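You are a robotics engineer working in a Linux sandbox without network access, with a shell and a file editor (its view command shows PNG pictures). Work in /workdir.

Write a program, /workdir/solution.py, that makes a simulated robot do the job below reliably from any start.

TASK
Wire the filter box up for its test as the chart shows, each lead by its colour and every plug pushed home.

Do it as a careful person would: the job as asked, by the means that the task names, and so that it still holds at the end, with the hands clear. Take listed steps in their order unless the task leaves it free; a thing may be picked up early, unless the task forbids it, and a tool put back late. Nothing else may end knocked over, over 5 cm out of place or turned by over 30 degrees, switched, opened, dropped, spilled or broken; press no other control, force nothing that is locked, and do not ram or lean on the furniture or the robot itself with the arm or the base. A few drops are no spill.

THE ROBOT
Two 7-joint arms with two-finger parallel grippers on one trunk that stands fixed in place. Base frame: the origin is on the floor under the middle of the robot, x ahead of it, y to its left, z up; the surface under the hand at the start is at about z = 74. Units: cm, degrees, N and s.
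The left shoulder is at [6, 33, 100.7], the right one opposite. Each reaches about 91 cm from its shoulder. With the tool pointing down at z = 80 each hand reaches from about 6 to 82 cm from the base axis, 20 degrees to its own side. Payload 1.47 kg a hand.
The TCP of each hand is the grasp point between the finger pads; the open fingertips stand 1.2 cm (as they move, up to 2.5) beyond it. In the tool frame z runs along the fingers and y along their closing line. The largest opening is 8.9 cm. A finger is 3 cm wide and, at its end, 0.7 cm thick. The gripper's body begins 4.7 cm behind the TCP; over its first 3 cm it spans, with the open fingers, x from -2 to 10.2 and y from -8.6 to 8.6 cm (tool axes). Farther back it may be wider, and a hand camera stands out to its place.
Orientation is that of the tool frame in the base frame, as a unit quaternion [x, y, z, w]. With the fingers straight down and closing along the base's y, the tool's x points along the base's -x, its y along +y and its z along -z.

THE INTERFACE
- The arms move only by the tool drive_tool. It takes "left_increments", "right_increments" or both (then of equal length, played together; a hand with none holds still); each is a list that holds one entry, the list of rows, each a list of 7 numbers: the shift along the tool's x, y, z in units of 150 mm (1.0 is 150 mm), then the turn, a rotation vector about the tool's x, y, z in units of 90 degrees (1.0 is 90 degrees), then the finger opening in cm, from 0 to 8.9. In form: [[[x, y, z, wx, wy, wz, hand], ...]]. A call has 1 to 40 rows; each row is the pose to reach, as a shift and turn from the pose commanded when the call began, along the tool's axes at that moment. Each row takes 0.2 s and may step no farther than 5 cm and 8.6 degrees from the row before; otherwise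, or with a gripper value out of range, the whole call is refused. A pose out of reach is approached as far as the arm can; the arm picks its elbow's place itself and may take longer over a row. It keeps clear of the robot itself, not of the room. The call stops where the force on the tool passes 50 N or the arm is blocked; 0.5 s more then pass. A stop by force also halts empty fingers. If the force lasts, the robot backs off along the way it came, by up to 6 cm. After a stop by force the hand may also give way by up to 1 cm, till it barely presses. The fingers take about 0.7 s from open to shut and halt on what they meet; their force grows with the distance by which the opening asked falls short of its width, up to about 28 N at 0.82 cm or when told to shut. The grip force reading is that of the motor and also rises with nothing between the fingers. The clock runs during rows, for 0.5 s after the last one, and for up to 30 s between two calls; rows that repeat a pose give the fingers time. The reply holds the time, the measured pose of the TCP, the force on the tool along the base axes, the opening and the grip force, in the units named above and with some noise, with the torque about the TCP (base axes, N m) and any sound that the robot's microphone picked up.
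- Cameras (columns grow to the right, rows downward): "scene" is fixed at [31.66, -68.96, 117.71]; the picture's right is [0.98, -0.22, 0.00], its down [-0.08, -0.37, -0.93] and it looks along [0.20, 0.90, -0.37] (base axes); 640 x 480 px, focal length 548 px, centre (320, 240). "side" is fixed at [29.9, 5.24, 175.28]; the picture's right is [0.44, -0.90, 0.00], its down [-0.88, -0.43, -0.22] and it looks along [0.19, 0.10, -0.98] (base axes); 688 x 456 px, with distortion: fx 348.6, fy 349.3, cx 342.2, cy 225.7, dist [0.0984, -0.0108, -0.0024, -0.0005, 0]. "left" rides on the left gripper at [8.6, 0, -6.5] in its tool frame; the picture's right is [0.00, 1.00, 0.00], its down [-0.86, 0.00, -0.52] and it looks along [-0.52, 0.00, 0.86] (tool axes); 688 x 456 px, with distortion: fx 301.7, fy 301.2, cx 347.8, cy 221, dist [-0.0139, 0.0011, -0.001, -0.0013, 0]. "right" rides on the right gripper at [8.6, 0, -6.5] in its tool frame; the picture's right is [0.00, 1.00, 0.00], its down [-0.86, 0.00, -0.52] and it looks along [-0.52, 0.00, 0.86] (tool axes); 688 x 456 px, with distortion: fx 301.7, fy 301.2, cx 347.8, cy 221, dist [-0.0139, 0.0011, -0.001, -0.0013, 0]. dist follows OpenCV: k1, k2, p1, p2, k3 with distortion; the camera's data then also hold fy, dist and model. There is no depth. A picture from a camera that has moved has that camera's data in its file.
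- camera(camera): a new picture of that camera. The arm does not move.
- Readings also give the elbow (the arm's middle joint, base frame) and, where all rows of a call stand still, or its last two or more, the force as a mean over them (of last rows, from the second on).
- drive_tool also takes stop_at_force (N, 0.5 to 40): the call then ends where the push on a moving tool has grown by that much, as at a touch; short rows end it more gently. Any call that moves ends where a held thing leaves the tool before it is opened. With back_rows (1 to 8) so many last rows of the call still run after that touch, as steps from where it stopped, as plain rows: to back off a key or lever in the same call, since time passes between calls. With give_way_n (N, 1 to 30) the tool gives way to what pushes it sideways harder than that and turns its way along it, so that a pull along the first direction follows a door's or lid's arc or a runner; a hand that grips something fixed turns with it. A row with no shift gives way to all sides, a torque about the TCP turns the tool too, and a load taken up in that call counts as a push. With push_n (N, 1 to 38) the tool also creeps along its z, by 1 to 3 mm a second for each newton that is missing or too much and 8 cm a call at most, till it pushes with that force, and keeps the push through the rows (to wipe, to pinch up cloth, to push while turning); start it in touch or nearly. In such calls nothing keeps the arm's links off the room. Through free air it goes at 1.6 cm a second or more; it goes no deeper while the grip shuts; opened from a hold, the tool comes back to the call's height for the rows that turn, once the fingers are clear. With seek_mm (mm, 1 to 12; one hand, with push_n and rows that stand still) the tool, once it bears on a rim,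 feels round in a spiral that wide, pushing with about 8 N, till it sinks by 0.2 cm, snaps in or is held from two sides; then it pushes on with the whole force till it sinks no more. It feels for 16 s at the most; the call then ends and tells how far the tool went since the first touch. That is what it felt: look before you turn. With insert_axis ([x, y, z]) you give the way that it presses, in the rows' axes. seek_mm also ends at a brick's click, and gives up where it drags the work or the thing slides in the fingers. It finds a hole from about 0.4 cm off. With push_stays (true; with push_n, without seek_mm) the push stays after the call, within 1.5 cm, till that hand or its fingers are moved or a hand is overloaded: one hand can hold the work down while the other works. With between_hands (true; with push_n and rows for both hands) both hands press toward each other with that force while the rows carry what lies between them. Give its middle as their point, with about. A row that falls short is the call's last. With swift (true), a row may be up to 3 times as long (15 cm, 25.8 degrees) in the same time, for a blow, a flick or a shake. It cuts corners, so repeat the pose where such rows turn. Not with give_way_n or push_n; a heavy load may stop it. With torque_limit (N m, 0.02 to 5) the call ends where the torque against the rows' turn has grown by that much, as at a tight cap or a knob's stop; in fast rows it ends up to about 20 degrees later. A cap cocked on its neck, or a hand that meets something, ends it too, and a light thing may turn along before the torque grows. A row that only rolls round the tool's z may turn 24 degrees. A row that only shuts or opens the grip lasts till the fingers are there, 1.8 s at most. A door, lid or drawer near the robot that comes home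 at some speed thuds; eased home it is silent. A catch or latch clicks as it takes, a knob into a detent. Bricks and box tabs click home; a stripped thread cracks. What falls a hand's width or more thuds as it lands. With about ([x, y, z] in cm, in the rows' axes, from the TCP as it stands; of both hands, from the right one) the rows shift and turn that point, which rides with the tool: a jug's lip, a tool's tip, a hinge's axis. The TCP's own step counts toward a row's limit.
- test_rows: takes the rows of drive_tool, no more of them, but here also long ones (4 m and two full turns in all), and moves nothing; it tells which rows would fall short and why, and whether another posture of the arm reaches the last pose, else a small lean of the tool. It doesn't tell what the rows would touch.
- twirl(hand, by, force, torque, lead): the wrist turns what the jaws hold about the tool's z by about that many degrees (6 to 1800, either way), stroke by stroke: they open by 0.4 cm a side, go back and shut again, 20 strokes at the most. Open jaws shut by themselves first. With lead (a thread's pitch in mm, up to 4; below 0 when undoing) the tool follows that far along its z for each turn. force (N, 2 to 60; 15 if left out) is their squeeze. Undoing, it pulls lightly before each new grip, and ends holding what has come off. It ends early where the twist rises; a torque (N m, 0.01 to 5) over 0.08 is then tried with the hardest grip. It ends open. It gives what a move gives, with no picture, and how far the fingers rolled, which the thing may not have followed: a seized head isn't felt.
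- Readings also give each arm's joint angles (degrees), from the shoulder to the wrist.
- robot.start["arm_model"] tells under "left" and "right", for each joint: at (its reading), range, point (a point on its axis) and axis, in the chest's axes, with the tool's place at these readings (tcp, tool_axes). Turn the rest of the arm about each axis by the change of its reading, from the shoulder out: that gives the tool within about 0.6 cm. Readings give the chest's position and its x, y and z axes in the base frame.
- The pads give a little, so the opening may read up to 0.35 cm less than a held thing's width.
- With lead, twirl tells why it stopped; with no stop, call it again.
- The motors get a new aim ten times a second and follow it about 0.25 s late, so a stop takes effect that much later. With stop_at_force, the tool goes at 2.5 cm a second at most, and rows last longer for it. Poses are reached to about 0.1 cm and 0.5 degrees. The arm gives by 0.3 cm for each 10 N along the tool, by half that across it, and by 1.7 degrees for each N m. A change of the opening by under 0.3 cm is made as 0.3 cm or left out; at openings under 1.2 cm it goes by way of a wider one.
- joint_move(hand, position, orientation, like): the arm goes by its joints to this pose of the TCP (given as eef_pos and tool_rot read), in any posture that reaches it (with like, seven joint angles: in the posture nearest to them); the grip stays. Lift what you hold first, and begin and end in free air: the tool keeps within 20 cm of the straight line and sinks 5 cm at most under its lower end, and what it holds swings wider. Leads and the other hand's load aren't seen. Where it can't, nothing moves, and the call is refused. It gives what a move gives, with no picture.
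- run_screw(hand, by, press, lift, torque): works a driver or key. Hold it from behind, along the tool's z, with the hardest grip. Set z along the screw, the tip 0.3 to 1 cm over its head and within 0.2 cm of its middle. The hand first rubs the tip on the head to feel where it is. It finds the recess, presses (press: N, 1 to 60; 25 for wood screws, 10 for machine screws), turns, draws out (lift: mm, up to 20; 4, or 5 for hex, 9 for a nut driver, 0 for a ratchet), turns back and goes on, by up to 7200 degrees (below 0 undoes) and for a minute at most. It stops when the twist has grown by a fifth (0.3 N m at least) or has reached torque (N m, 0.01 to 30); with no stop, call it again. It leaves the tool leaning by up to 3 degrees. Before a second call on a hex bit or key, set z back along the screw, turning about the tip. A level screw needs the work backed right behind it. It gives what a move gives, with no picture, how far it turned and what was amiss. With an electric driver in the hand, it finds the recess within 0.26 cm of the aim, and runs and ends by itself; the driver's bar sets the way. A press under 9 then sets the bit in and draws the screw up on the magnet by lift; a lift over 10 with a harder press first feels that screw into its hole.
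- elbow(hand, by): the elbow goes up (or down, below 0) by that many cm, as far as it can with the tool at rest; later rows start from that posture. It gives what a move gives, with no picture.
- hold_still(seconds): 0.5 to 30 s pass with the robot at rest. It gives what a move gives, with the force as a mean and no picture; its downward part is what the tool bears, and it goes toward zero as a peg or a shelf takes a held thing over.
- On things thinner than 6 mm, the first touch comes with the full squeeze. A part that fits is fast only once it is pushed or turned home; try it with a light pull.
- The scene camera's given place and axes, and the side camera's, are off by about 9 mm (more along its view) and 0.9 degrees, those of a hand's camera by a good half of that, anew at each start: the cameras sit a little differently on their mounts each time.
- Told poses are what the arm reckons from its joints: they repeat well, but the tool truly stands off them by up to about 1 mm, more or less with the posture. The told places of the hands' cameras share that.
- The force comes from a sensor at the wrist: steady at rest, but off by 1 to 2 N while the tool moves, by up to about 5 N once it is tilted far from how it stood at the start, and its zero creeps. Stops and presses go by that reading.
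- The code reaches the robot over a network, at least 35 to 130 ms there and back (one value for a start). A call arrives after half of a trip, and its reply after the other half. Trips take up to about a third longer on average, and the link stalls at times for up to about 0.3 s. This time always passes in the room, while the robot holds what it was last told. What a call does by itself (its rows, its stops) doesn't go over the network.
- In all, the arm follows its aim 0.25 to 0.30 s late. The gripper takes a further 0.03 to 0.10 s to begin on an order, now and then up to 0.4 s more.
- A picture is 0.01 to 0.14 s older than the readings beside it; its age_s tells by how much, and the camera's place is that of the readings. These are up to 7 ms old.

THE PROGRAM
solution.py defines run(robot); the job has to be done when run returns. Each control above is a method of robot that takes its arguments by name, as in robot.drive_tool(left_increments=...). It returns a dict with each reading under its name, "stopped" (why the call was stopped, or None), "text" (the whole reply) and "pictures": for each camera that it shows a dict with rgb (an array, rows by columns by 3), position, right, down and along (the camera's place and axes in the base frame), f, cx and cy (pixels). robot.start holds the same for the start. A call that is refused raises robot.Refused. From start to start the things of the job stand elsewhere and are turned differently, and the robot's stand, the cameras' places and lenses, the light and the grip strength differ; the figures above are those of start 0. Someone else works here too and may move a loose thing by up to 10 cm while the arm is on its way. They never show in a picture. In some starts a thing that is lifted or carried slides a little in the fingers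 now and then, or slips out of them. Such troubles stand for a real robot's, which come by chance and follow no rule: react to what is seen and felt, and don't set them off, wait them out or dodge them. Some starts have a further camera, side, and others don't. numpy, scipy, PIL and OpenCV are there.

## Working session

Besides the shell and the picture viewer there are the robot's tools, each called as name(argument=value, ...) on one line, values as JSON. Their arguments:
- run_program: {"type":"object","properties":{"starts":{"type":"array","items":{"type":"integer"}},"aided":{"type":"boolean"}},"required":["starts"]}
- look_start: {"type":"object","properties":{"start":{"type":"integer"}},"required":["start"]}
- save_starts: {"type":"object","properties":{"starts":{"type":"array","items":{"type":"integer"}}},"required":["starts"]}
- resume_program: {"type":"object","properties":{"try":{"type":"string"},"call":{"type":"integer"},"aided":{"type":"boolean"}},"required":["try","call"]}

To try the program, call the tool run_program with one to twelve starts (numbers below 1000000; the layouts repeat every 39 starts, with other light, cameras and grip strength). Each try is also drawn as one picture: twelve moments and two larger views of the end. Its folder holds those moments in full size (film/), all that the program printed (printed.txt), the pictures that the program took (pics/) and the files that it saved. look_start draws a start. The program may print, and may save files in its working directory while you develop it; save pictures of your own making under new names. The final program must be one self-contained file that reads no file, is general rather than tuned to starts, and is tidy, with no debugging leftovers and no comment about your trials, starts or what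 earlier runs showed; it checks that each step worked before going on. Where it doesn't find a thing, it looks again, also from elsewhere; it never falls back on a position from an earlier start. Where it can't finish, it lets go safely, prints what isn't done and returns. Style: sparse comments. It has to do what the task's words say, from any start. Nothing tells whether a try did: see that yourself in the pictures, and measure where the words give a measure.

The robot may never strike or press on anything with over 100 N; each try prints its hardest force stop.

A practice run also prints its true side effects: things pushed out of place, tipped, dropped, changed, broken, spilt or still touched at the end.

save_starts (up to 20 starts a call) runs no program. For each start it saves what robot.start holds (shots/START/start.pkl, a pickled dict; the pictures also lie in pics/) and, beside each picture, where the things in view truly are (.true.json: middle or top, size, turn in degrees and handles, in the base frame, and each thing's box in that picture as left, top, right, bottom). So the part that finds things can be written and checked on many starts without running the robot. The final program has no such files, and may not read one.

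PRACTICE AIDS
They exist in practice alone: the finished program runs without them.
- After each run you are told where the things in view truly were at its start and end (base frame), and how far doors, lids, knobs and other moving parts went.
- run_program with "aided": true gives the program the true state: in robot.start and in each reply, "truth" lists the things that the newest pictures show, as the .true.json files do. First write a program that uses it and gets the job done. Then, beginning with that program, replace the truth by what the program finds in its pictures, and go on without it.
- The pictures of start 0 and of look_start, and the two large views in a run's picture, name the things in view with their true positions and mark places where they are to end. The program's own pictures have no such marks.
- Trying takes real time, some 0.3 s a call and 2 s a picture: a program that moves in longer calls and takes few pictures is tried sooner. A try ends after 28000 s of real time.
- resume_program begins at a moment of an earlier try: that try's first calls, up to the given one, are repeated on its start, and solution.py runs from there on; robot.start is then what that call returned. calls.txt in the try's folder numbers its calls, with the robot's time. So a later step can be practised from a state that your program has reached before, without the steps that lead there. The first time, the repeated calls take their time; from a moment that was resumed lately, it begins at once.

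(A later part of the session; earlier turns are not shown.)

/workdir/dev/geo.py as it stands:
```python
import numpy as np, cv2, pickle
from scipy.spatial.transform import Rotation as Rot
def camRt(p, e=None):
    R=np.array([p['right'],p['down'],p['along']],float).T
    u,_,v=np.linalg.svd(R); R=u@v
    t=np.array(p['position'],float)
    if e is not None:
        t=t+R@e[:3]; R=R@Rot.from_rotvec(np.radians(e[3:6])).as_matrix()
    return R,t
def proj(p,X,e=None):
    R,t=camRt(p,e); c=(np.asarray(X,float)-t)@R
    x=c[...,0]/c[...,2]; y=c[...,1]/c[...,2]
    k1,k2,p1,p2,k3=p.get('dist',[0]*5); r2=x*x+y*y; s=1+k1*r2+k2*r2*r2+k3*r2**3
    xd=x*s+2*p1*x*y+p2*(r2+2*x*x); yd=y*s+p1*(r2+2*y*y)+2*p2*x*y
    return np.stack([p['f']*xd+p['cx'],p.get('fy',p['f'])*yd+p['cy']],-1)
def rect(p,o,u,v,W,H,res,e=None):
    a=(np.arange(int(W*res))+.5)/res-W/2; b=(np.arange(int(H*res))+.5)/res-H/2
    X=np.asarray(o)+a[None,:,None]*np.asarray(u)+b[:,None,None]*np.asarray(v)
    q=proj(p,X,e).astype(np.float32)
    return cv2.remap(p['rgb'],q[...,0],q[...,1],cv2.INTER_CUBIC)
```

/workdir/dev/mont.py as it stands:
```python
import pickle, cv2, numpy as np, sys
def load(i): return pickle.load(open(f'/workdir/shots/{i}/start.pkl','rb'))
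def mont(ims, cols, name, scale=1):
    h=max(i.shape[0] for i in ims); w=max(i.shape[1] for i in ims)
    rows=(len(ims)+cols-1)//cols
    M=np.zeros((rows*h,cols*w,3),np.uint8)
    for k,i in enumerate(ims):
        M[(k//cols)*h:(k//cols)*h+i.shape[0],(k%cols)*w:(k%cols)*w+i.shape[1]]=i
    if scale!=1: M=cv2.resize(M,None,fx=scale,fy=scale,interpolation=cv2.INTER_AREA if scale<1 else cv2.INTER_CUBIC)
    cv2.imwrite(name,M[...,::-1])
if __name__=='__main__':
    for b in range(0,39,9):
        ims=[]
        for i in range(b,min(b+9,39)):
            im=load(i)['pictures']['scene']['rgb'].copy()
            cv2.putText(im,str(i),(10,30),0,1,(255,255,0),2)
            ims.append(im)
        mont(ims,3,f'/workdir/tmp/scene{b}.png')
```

View /workdir/tmp/v.png

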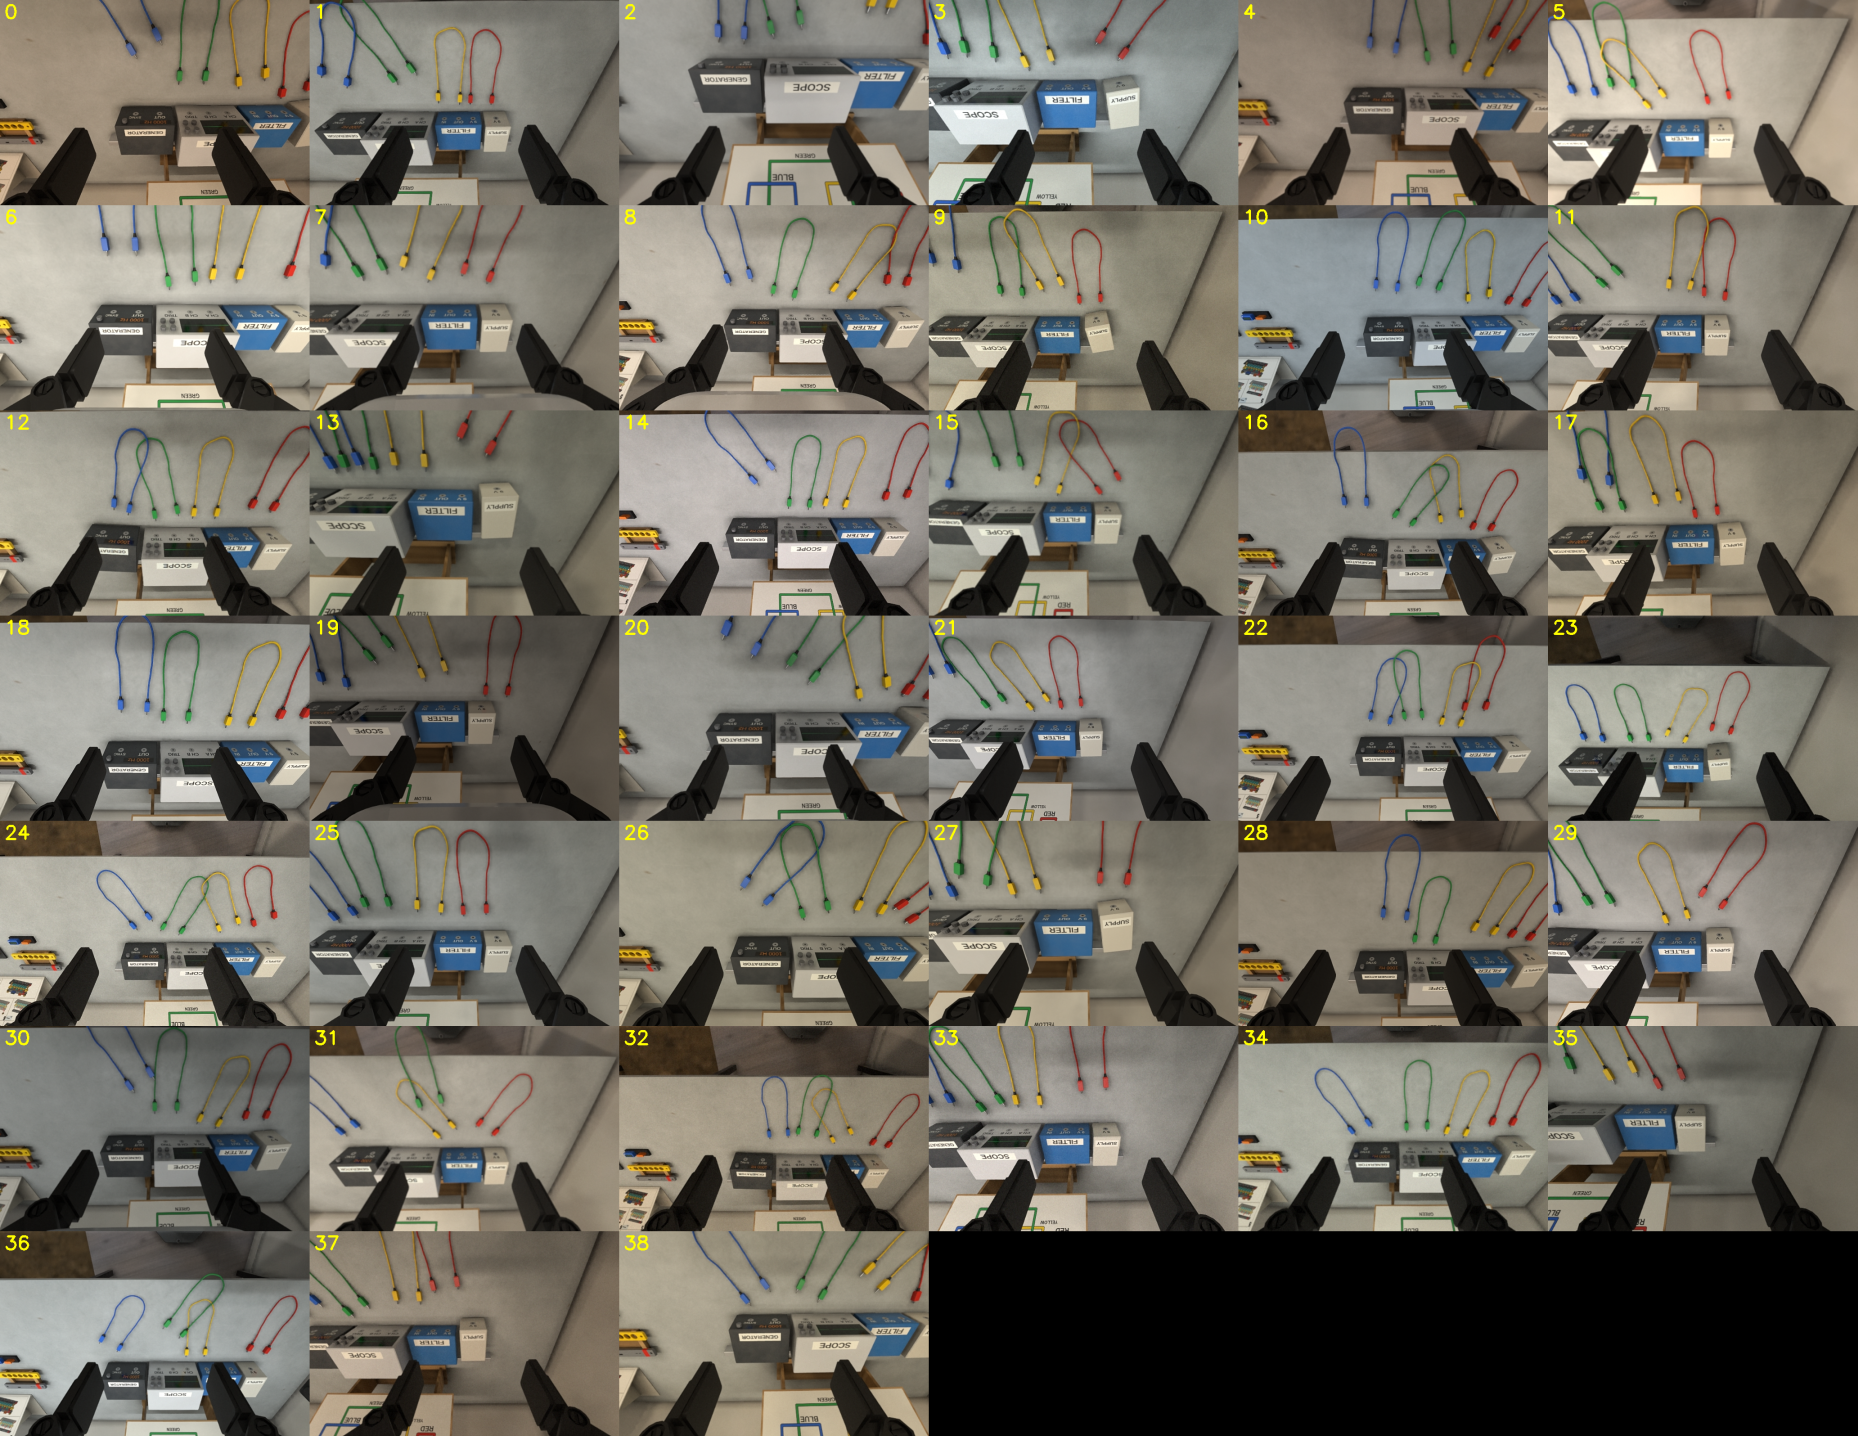

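```bash
cd /workdir; python - <<'E'
import sys; sys.path.insert(0,'dev')
from mont import *
from geo import *
import json
for i in range(39):
    s=load(i); o=[]
    for h in('left','right'):
        p=s['pictures'][h]; R=Rot.from_quat(s[h+'_tool_rot']).as_matrix()
        o.append((((p['position']-s[h+'_eef_pos'])@R).round(1),(p['along']@R).round(2),(p['right']@R).round(2),p['f'],p['rgb'].shape[:2]))
    print(i,*o[0],'|',o[1][0],o[1][3],np.round(s['pictures']['left']['dist'],2), s['pictures']['scene']['position'].round(0))
E
```

```text
0 [ 8.6  0.  -6.5] [-0.52 -0.    0.86] [-0.  1.  0.] 301.7 (456, 688) | [ 8.7  0.  -6.5] 301.7 [-0.01  0.   -0.   -0.    0.  ] [ 32. -69. 118.]
1 [ 8.6  0.1 -6.5] [-0.52 -0.    0.86] [0. 1. 0.] 301.7 (456, 688) | [ 8.6 -0.  -6.5] 301.7 [-0.01  0.   -0.   -0.    0.  ] [ 24. -71. 123.]
2 [ 8.6 -0.1 -6.5] [-0.52  0.    0.86] [ 0.  1. -0.] 301.7 (456, 688) | [ 8.6  0.  -6.5] 301.7 [-0.01  0.   -0.   -0.    0.  ] [ 27. -70. 106.]
3 [ 8.6  0.  -6.5] [-0.52 -0.    0.86] [-0.  1.  0.] 301.7 (456, 688) | [ 8.7 -0.  -6.5] 301.7 [-0.01  0.   -0.   -0.    0.  ] [ -0. -78. 119.]
4 [ 8.6  0.  -6.6] [-0.52  0.    0.86] [ 0.  1. -0.] 301.7 (456, 688) | [ 8.6 -0.  -6.5] 301.7 [-0.01  0.   -0.   -0.    0.  ] [ 26. -86. 107.]
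5 [ 8.6 -0.1 -6.5] [-0.52  0.    0.86] [ 0.  1. -0.] 301.7 (456, 688) | [ 8.6  0.  -6.5] 301.7 [-0.01  0.   -0.   -0.    0.  ] [ 27. -76. 138.]
6 [ 8.6  0.1 -6.5] [-0.52 -0.    0.86] [-0.  1.  0.] 301.7 (456, 688) | [ 8.7 -0.  -6.5] 301.7 [-0.01  0.   -0.   -0.    0.  ] [ 31. -76. 124.]
7 [ 8.8  0.  -6.5] [-0.52  0.    0.86] [ 0.  1. -0.] 301.7 (456, 688) | [ 8.6 -0.  -6.5] 301.7 [-0.01  0.   -0.   -0.    0.  ] [ 12. -76. 123.]
8 [ 8.7  0.  -6.5] [-0.52  0.    0.86] [ 0.  1. -0.] 301.7 (456, 688) | [ 8.6 -0.  -6.5] 301.7 [-0.01  0.   -0.   -0.    0.  ] [  7. -86. 109.]
9 [ 8.6 -0.1 -6.5] [-0.51 -0.    0.86] [0. 1. 0.] 301.7 (456, 688) | [ 8.6  0.  -6.5] 301.7 [-0.01  0.   -0.   -0.    0.  ] [ 24. -69. 124.]
10 [ 8.6  0.1 -6.5] [-0.52 -0.    0.86] [-0.  1.  0.] 301.7 (456, 688) | [ 8.6  0.  -6.5] 301.7 [-0.01  0.   -0.   -0.    0.  ] [ 26. -77. 125.]
11 [ 8.7 -0.  -6.6] [-0.52 -0.    0.86] [-0.  1.  0.] 301.7 (456, 688) | [ 8.6 -0.  -6.5] 301.7 [-0.01  0.   -0.   -0.    0.  ] [ 17. -87. 110.]
12 [ 8.7  0.  -6.5] [-0.52 -0.    0.86] [-0.  1.  0.] 301.7 (456, 688) | [ 8.6  0.  -6.5] 301.7 [-0.01  0.   -0.   -0.    0.  ] [ 18. -82. 121.]
13 [ 8.6  0.  -6.5] [-0.52 -0.    0.86] [0. 1. 0.] 301.7 (456, 688) | [ 8.6  0.  -6.5] 301.7 [-0.01  0.   -0.   -0.    0.  ] [ 17. -67. 137.]
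14 [ 8.6  0.1 -6.5] [-0.52 -0.    0.86] [-0.  1.  0.] 301.7 (456, 688) | [ 8.7 -0.  -6.5] 301.7 [-0.01  0.   -0.   -0.    0.  ] [ 30. -67. 109.]
15 [ 8.6  0.  -6.5] [-0.52  0.    0.86] [-0.  1. -0.] 301.7 (456, 688) | [ 8.6  0.  -6.5] 301.7 [-0.01  0.   -0.   -0.    0.  ] [ 10. -88. 106.]
16 [ 8.6  0.  -6.5] [-0.52 -0.    0.86] [-0.  1.  0.] 301.7 (456, 688) | [ 8.6 -0.  -6.5] 301.7 [-0.01  0.   -0.   -0.    0.  ] [ 38. -81. 108.]
17 [ 8.7  0.1 -6.5] [-0.52  0.    0.86] [ 0.  1. -0.] 301.7 (456, 688) | [ 8.6 -0.  -6.5] 301.7 [-0.01  0.   -0.   -0.    0.  ] [ 32. -68. 138.]
18 [ 8.6  0.1 -6.5] [-0.52 -0.    0.86] [0. 1. 0.] 301.7 (456, 688) | [ 8.6 -0.  -6.5] 301.7 [-0.01  0.   -0.   -0.    0.  ] [ 38. -74. 112.]
19 [ 8.4  0.  -6.1] [-0.52 -0.    0.86] [-0.  1.  0.] 301.7 (456, 688) | [ 8.6 -0.  -6.5] 301.7 [-0.01  0.   -0.   -0.    0.  ] [  2. -38. 159.]
20 [ 8.6  0.1 -6.5] [-0.52 -0.    0.86] [-0.  1.  0.] 301.7 (456, 688) | [ 8.6  0.  -6.4] 301.7 [-0.01  0.   -0.   -0.    0.  ] [  8. -61. 116.]
21 [ 8.6 -0.1 -6.5] [-0.52 -0.    0.86] [0. 1. 0.] 301.7 (456, 688) | [ 8.6  0.  -6.5] 301.7 [-0.01  0.   -0.   -0.    0.  ] [ 14. -68. 120.]
22 [ 8.7  0.  -6.6] [-0.52  0.    0.86] [-0.  1. -0.] 301.7 (456, 688) | [ 8.6 -0.1 -6.5] 301.7 [-0.01  0.   -0.   -0.    0.  ] [ 19. -69. 133.]
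23 [ 8.6  0.  -6.5] [-0.52  0.    0.86] [ 0.  1. -0.] 301.7 (456, 688) | [ 8.6 -0.  -6.5] 301.7 [-0.01  0.   -0.   -0.    0.  ] [ 36. -82. 115.]
24 [ 8.6 -0.1 -6.4] [-0.52 -0.    0.86] [0. 1. 0.] 301.7 (456, 688) | [ 8.6  0.  -6.5] 301.7 [-0.01  0.   -0.   -0.    0.  ] [ 34. -69. 123.]
25 [ 8.7  0.  -6.5] [-0.52  0.    0.86] [-0.  1. -0.] 301.7 (456, 688) | [ 8.6  0.  -6.5] 301.7 [-0.01  0.   -0.   -0.    0.  ] [ 29. -71. 111.]
26 [ 8.7  0.  -6.5] [-0.52  0.    0.86] [-0.  1. -0.] 301.7 (456, 688) | [ 8.6 -0.  -6.5] 301.7 [-0.01  0.   -0.   -0.    0.  ] [ 28. -76. 123.]
27 [ 8.7  0.  -6.5] [-0.52  0.    0.86] [0. 1. 0.] 301.7 (456, 688) | [ 8.6  0.  -6.5] 301.7 [-0.01  0.   -0.   -0.    0.  ] [ 17. -64. 142.]
28 [ 8.6  0.  -6.6] [-0.52  0.    0.86] [0. 1. 0.] 301.7 (456, 688) | [ 8.6 -0.  -6.5] 301.7 [-0.01  0.   -0.   -0.    0.  ] [ 27. -77. 124.]
29 [ 8.6  0.1 -6.6] [-0.52 -0.    0.86] [0. 1. 0.] 301.7 (456, 688) | [ 8.7 -0.  -6.5] 301.7 [-0.01  0.   -0.   -0.    0.  ] [ 12. -76. 117.]
30 [ 8.6 -0.  -6.5] [-0.52 -0.    0.86] [0. 1. 0.] 301.7 (456, 688) | [ 8.6  0.  -6.5] 301.7 [-0.01  0.   -0.   -0.    0.  ] [ 27. -78. 114.]
31 [ 8.7  0.1 -6.5] [-0.52 -0.    0.86] [-0.  1.  0.] 301.7 (456, 688) | [ 8.6 -0.  -6.5] 301.7 [-0.01  0.   -0.   -0.    0.  ] [ 18. -73. 123.]
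32 [ 8.6 -0.  -6.5] [-0.52  0.    0.86] [-0.  1. -0.] 301.7 (456, 688) | [ 8.7 -0.  -6.5] 301.7 [-0.01  0.   -0.   -0.    0.  ] [ 15. -63. 139.]
33 [ 8.6 -0.  -6.5] [-0.52 -0.    0.86] [0. 1. 0.] 301.7 (456, 688) | [ 8.7  0.  -6.5] 301.7 [-0.01  0.   -0.   -0.    0.  ] [  2. -85. 108.]
34 [ 8.7  0.  -6.5] [-0.52 -0.    0.86] [-0.  1.  0.] 301.7 (456, 688) | [ 8.6  0.  -6.5] 301.7 [-0.01  0.   -0.   -0.    0.  ] [ 10. -67. 112.]
35 [ 8.6  0.  -6.5] [-0.52 -0.    0.86] [-0.  1. -0.] 301.7 (456, 688) | [ 8.6  0.  -6.5] 301.7 [-0.01  0.   -0.   -0.    0.  ] [ 17. -72. 116.]
36 [ 8.6 -0.  -6.6] [-0.52 -0.    0.86] [-0.  1.  0.] 301.7 (456, 688) | [ 8.6  0.1 -6.5] 301.7 [-0.01  0.   -0.   -0.    0.  ] [ 38. -80. 125.]
37 [ 8.7 -0.1 -6.5] [-0.52 -0.    0.86] [0. 1. 0.] 301.7 (456, 688) | [ 8.6  0.  -6.5] 301.7 [-0.01  0.   -0.   -0.    0.  ] [ 18. -72. 135.]
38 [ 8.6 -0.1 -6.5] [-0.52 -0.    0.86] [0. 1. 0.] 301.7 (456, 688) | [ 8.6  0.  -6.5] 301.7 [-0.01  0.   -0.   -0.    0.  ] [ 12. -75. 118.]
```

```bash
cd /workdir; cat > dev/c1.py <<'E'
import sys; sys.path.insert(0,'dev')
from mont import *
from geo import *
import json
tiles=[];st={}
for i in range(39):
    s=load(i)
    for h in('left','right'):
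        p=s['pictures'][h]; im=p['rgb'].astype(np.float32)
        T=json.load(open(f'shots/{i}/pics/000_{h}.true.json'))['things']
        w=np.median(im[:200].reshape(-1,3),axis=0)
        n=im/w
        for t in T:
            if t['name'].endswith('plug'):
                l,tp,r,b=t['box']; cx,cy=(l+r)//2,(tp+b)//2
                if not(20<cx<668 and 24<cy<430): continue
                c=np.median(n[cy-3:cy+4,cx-3:cx+4].reshape(-1,3),axis=0)
                hsv=cv2.cvtColor(c[None,None].astype(np.float32),cv2.COLOR_RGB2HSV)[0,0]
                st.setdefault(t['name'],[]).append((*hsv,i,w[1]))
                tiles.append((hsv[1],t['name'],cv2.resize(np.clip(n[cy-24:cy+24,cx-20:cx+20]*140,0,255).astype(np.uint8),None,fx=3,fy=3)))
for k,v in st.items():
    v=np.array(v); hh=(v[:,0]+60)%360-60
    print(k,len(v),'H',np.percentile(hh,[0,5,50,95,100]).round(0),'S',np.percentile(v[:,1],[0,2,5,20,50,95]).round(2),'V',np.percentile(v[:,2],[0,5,50,95,100]).round(2))
out=[]
for k in st: out+= [t[2] for t in sorted([t for t in tiles if t[1]==k],key=lambda t:t[0])[:12]]
mont(out,12,'tmp/v.png')
E
python dev/c1.py
```

```text
Traceback (most recent call last):
  File "/workdir/dev/c1.py", line 15, in <module>
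    l,tp,r,b=t['box']; cx,cy=(l+r)//2,(tp+b)//2
             ~^^^^^^^
KeyError: 'box'
```

View /workdir/tmp/v.png

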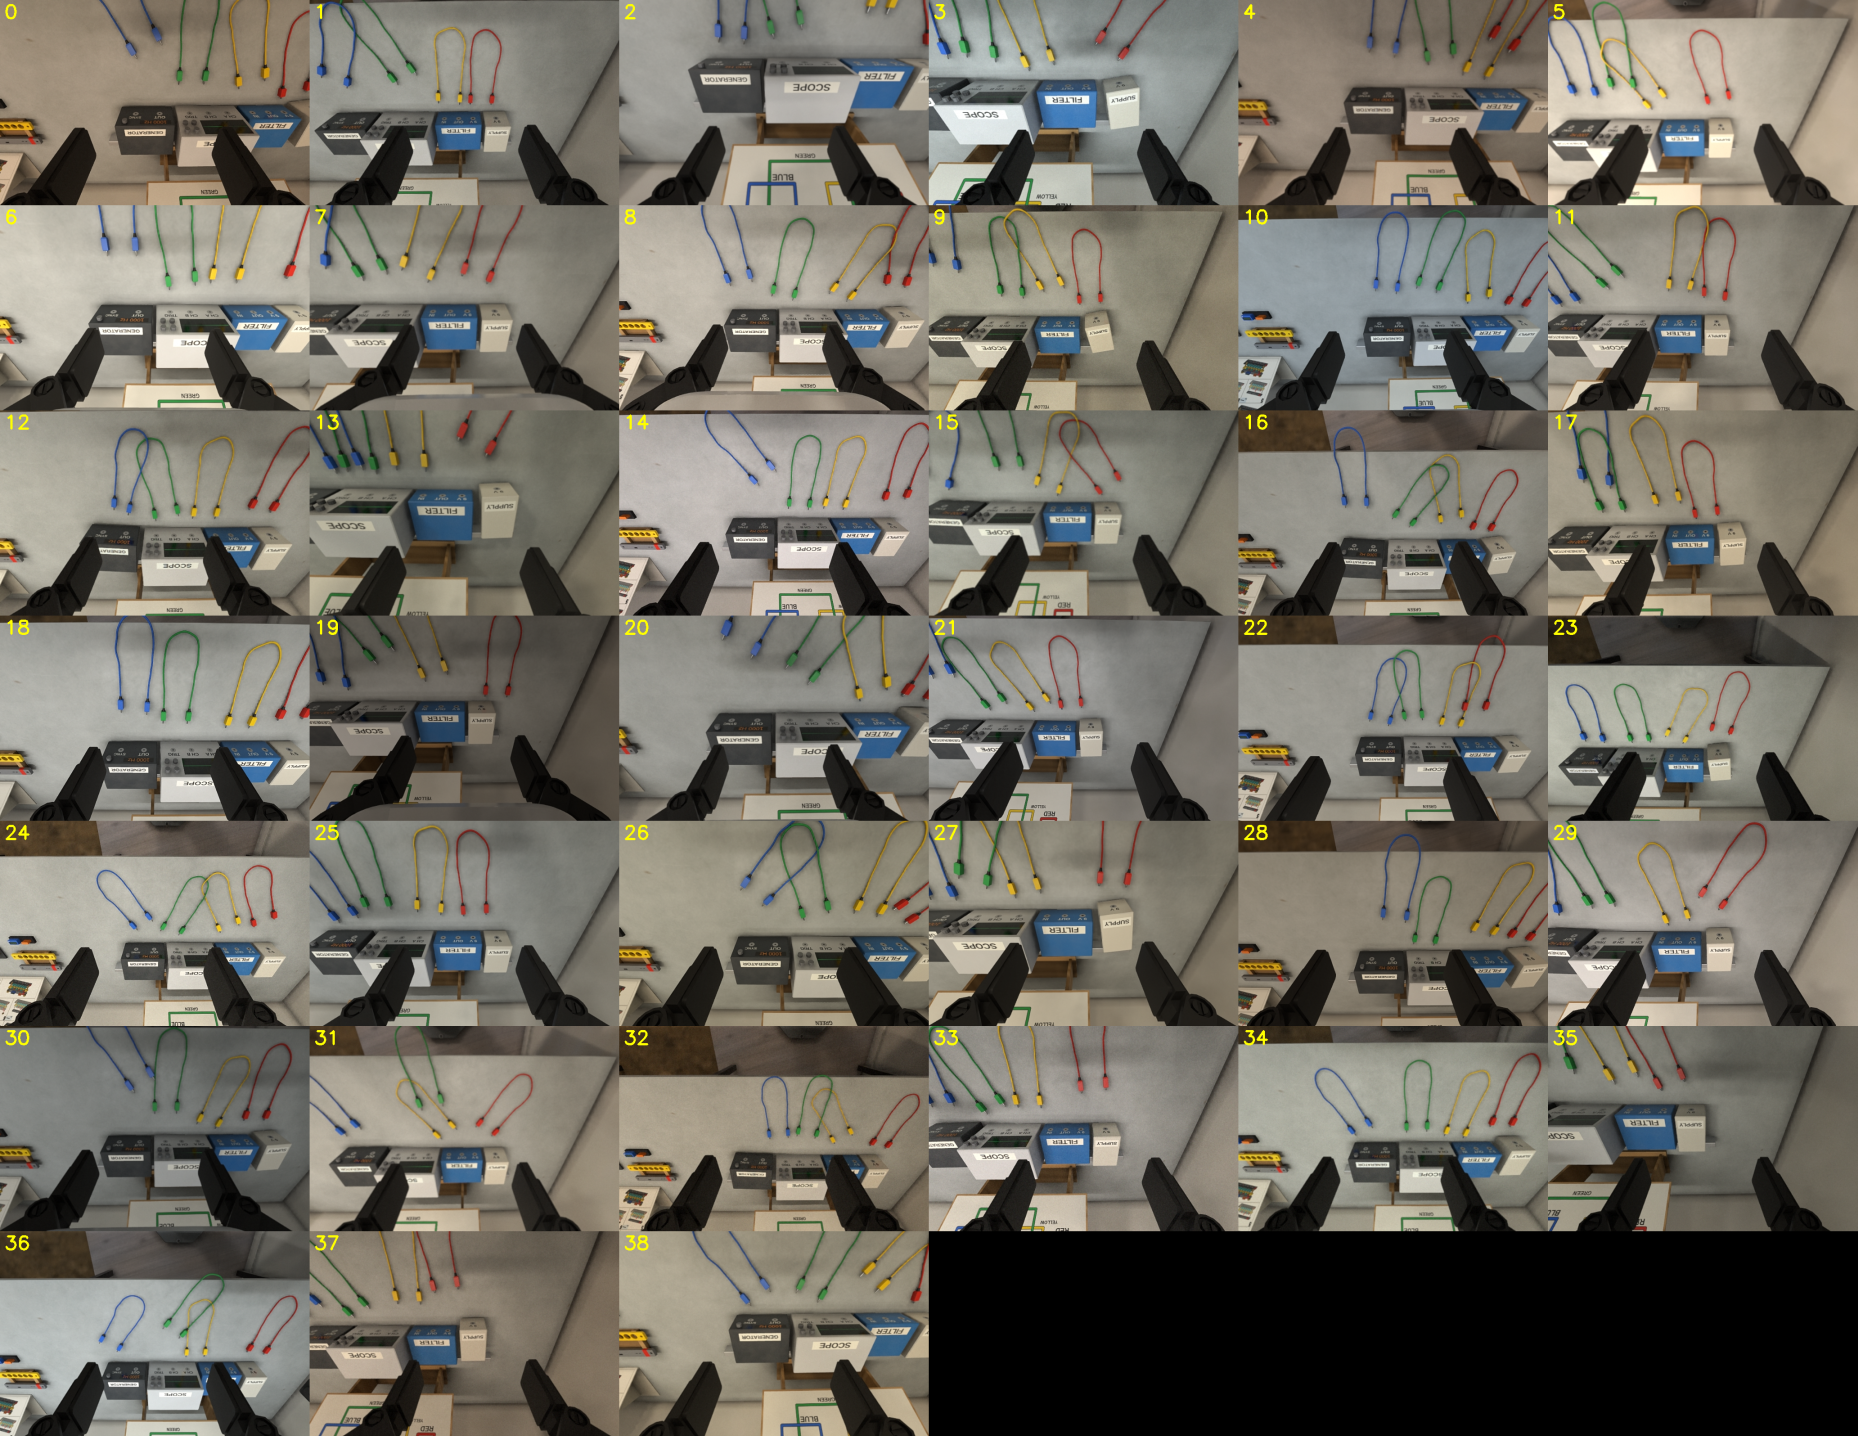

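```bash
cd /workdir; sed -i "s/if t\['name'\].endswith('plug'):/if t['name'].endswith('plug') and 'box' in t:/; s/\[:12\]\]/[:10]]/; s/mont(out,12/mont(out,10/" dev/c1.py; python dev/c1.py
```

```text
red plug 140 H [-0.  1.  3.  5.  5.] S [0.54 0.56 0.6  0.72 0.79 0.85] V [0.83 0.94 1.34 1.62 2.23]
yellow plug 152 H [43. 46. 48. 51. 56.] S [0.61 0.66 0.7  0.77 0.84 0.9 ] V [1.22 1.35 1.55 1.98 2.61]
green plug 152 H [129. 131. 133. 136. 138.] S [0.4  0.44 0.47 0.54 0.6  0.67] V [0.78 0.91 1.06 1.41 1.89]
blue plug 123 H [219. 220. 222. 225. 225.] S [0.49 0.53 0.53 0.61 0.7  0.76] V [0.92 1.1  1.36 1.99 2.49]
```

View /workdir/tmp/v.png

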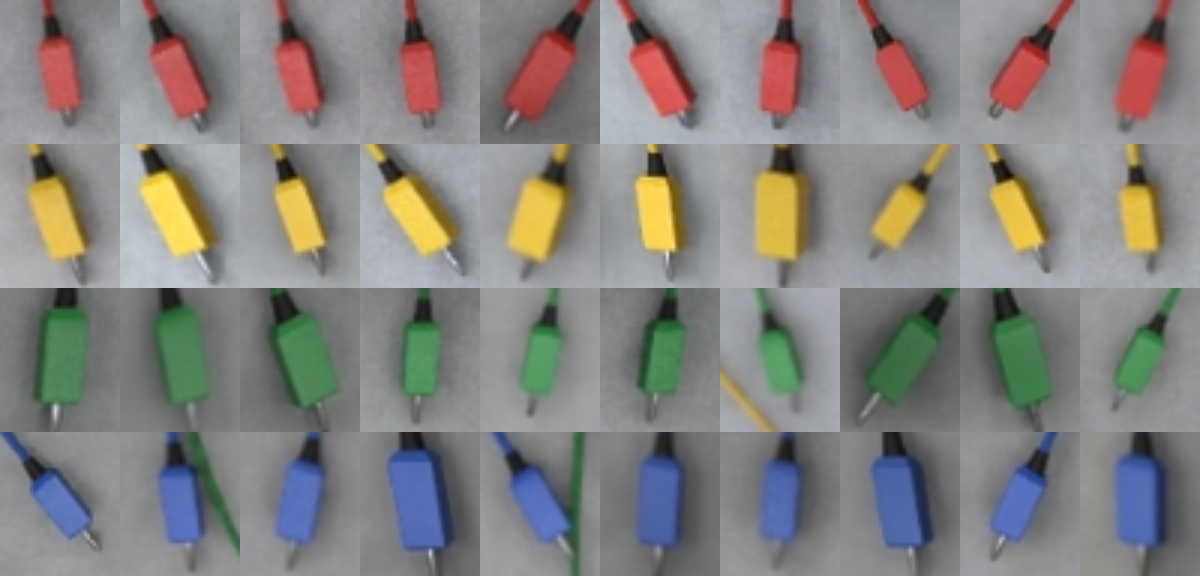

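```bash
cd /workdir; python - <<'E'
import sys; sys.path.insert(0,'dev')
from mont import *
ims=[]
for r,idx in (('009_start4',(16,18,30,44)),('009_start27',(16,39,60,67))):
    L=pickle.load(open(f'runs/{r}/log.pkl','rb'))
    for i in idx: ims.append(cv2.resize(L[i]['rgb'][215:365,285:405],None,fx=3.5,fy=3.5,interpolation=cv2.INTER_CUBIC))
mont(ims,4,'tmp/v.png')
E
```

```text
(no output)
```

View /workdir/tmp/v.png

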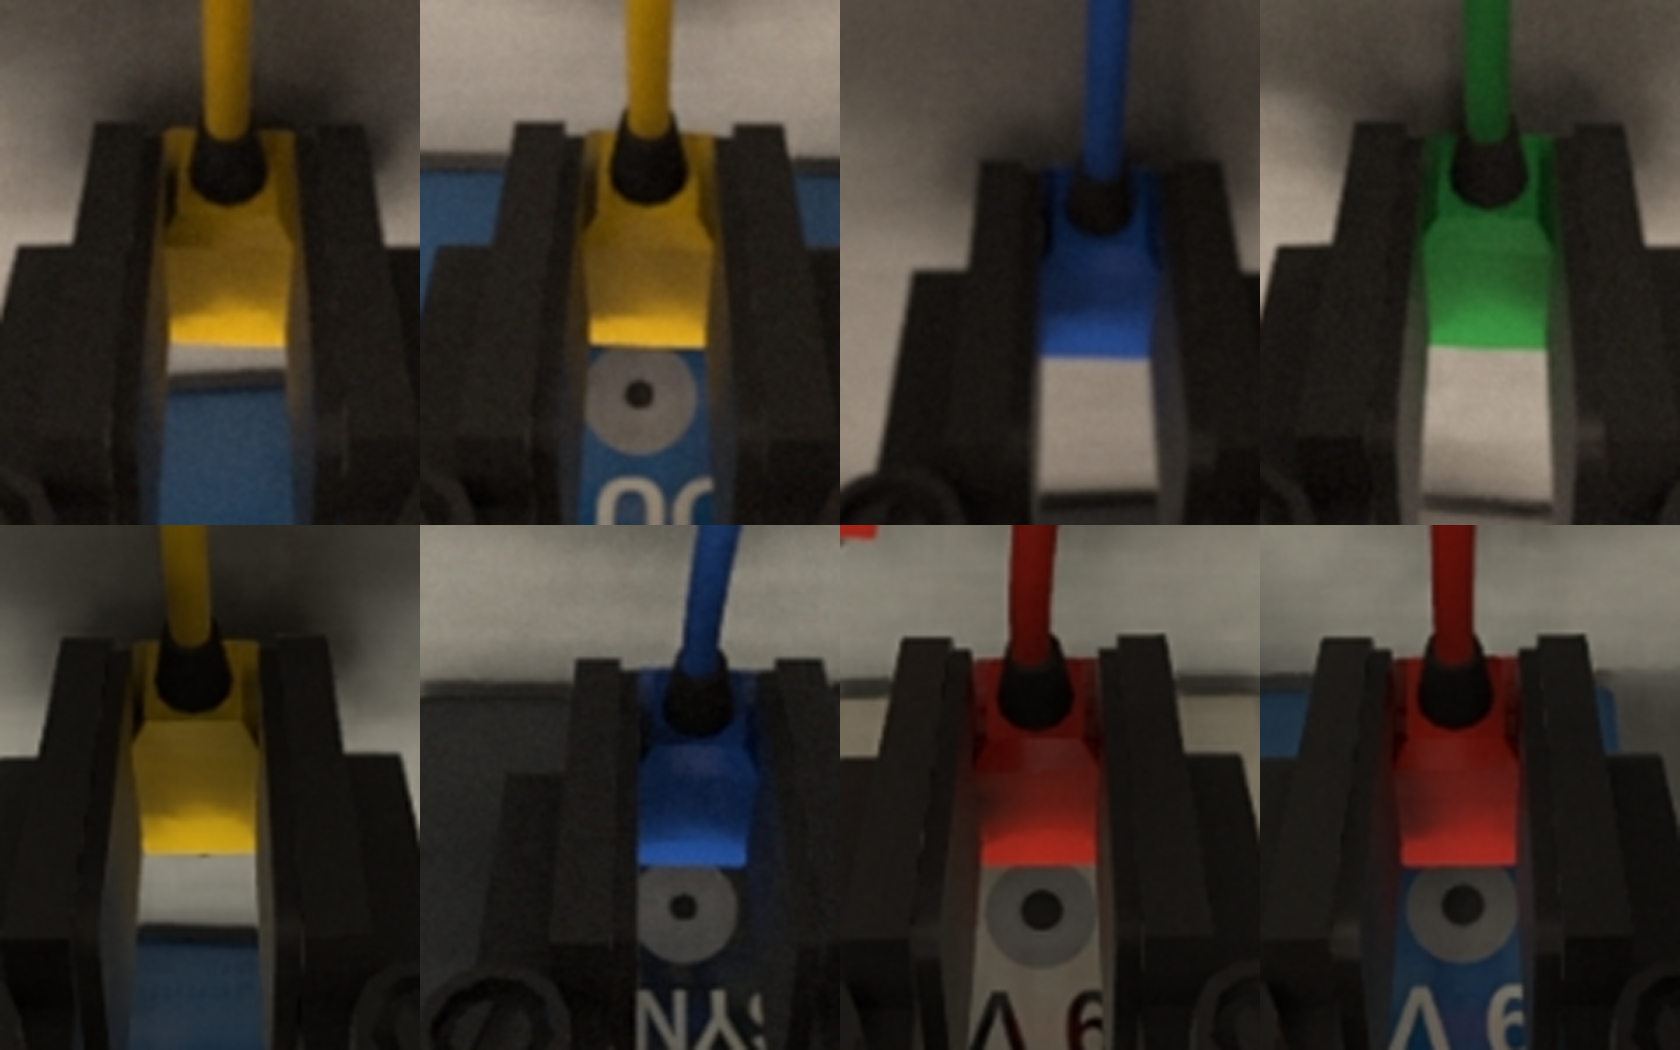

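```bash
cd /workdir; python - <<'E'
import sys; sys.path.insert(0,'dev')
from mont import *
from geo import *
ims=[]
for r in ('009_start4','009_start27','009_start13'):
    L=pickle.load(open(f'runs/{r}/log.pkl','rb')); p=L[2]
    print(p['position'],p['along'],[ (t['name'],t['centre'],t.get('size'),t.get('tilt')) for t in p['truth'] if 'plug' not in t['name'] and 'lead' not in t['name']])
    ims.append(cv2.resize(p['rgb'][120:320,160:440],None,fx=3,fy=3,interpolation=cv2.INTER_CUBIC))
mont(ims,2,'tmp/v.png')
E
```

```text
[ 19.36   3.02 114.64] [ 9.697e-01  6.000e-04 -2.444e-01] [('signal generator', [57.5, -27.5, 78.7], [16.0, 12.9, 9.5], 0), ('oscilloscope', [57.5, -9.0, 80.7], [19.0, 12.9, 13.5], 0)]
[ 19.18   8.1  114.57] [ 0.9715 -0.0032 -0.237 ] [('signal generator', [57.5, -22.5, 78.7], [16.0, 12.9, 9.5], 0), ('oscilloscope', [57.5, -4.0, 80.7], [19.0, 12.9, 13.5], 0)]
[ 19.51   7.92 114.68] [ 0.9686 -0.0025 -0.2485] [('signal generator', [57.5, -22.5, 78.7], [16.0, 12.9, 9.5], 0), ('oscilloscope', [57.5, -4.0, 80.7], [19.0, 12.9, 13.5], 0)]
```

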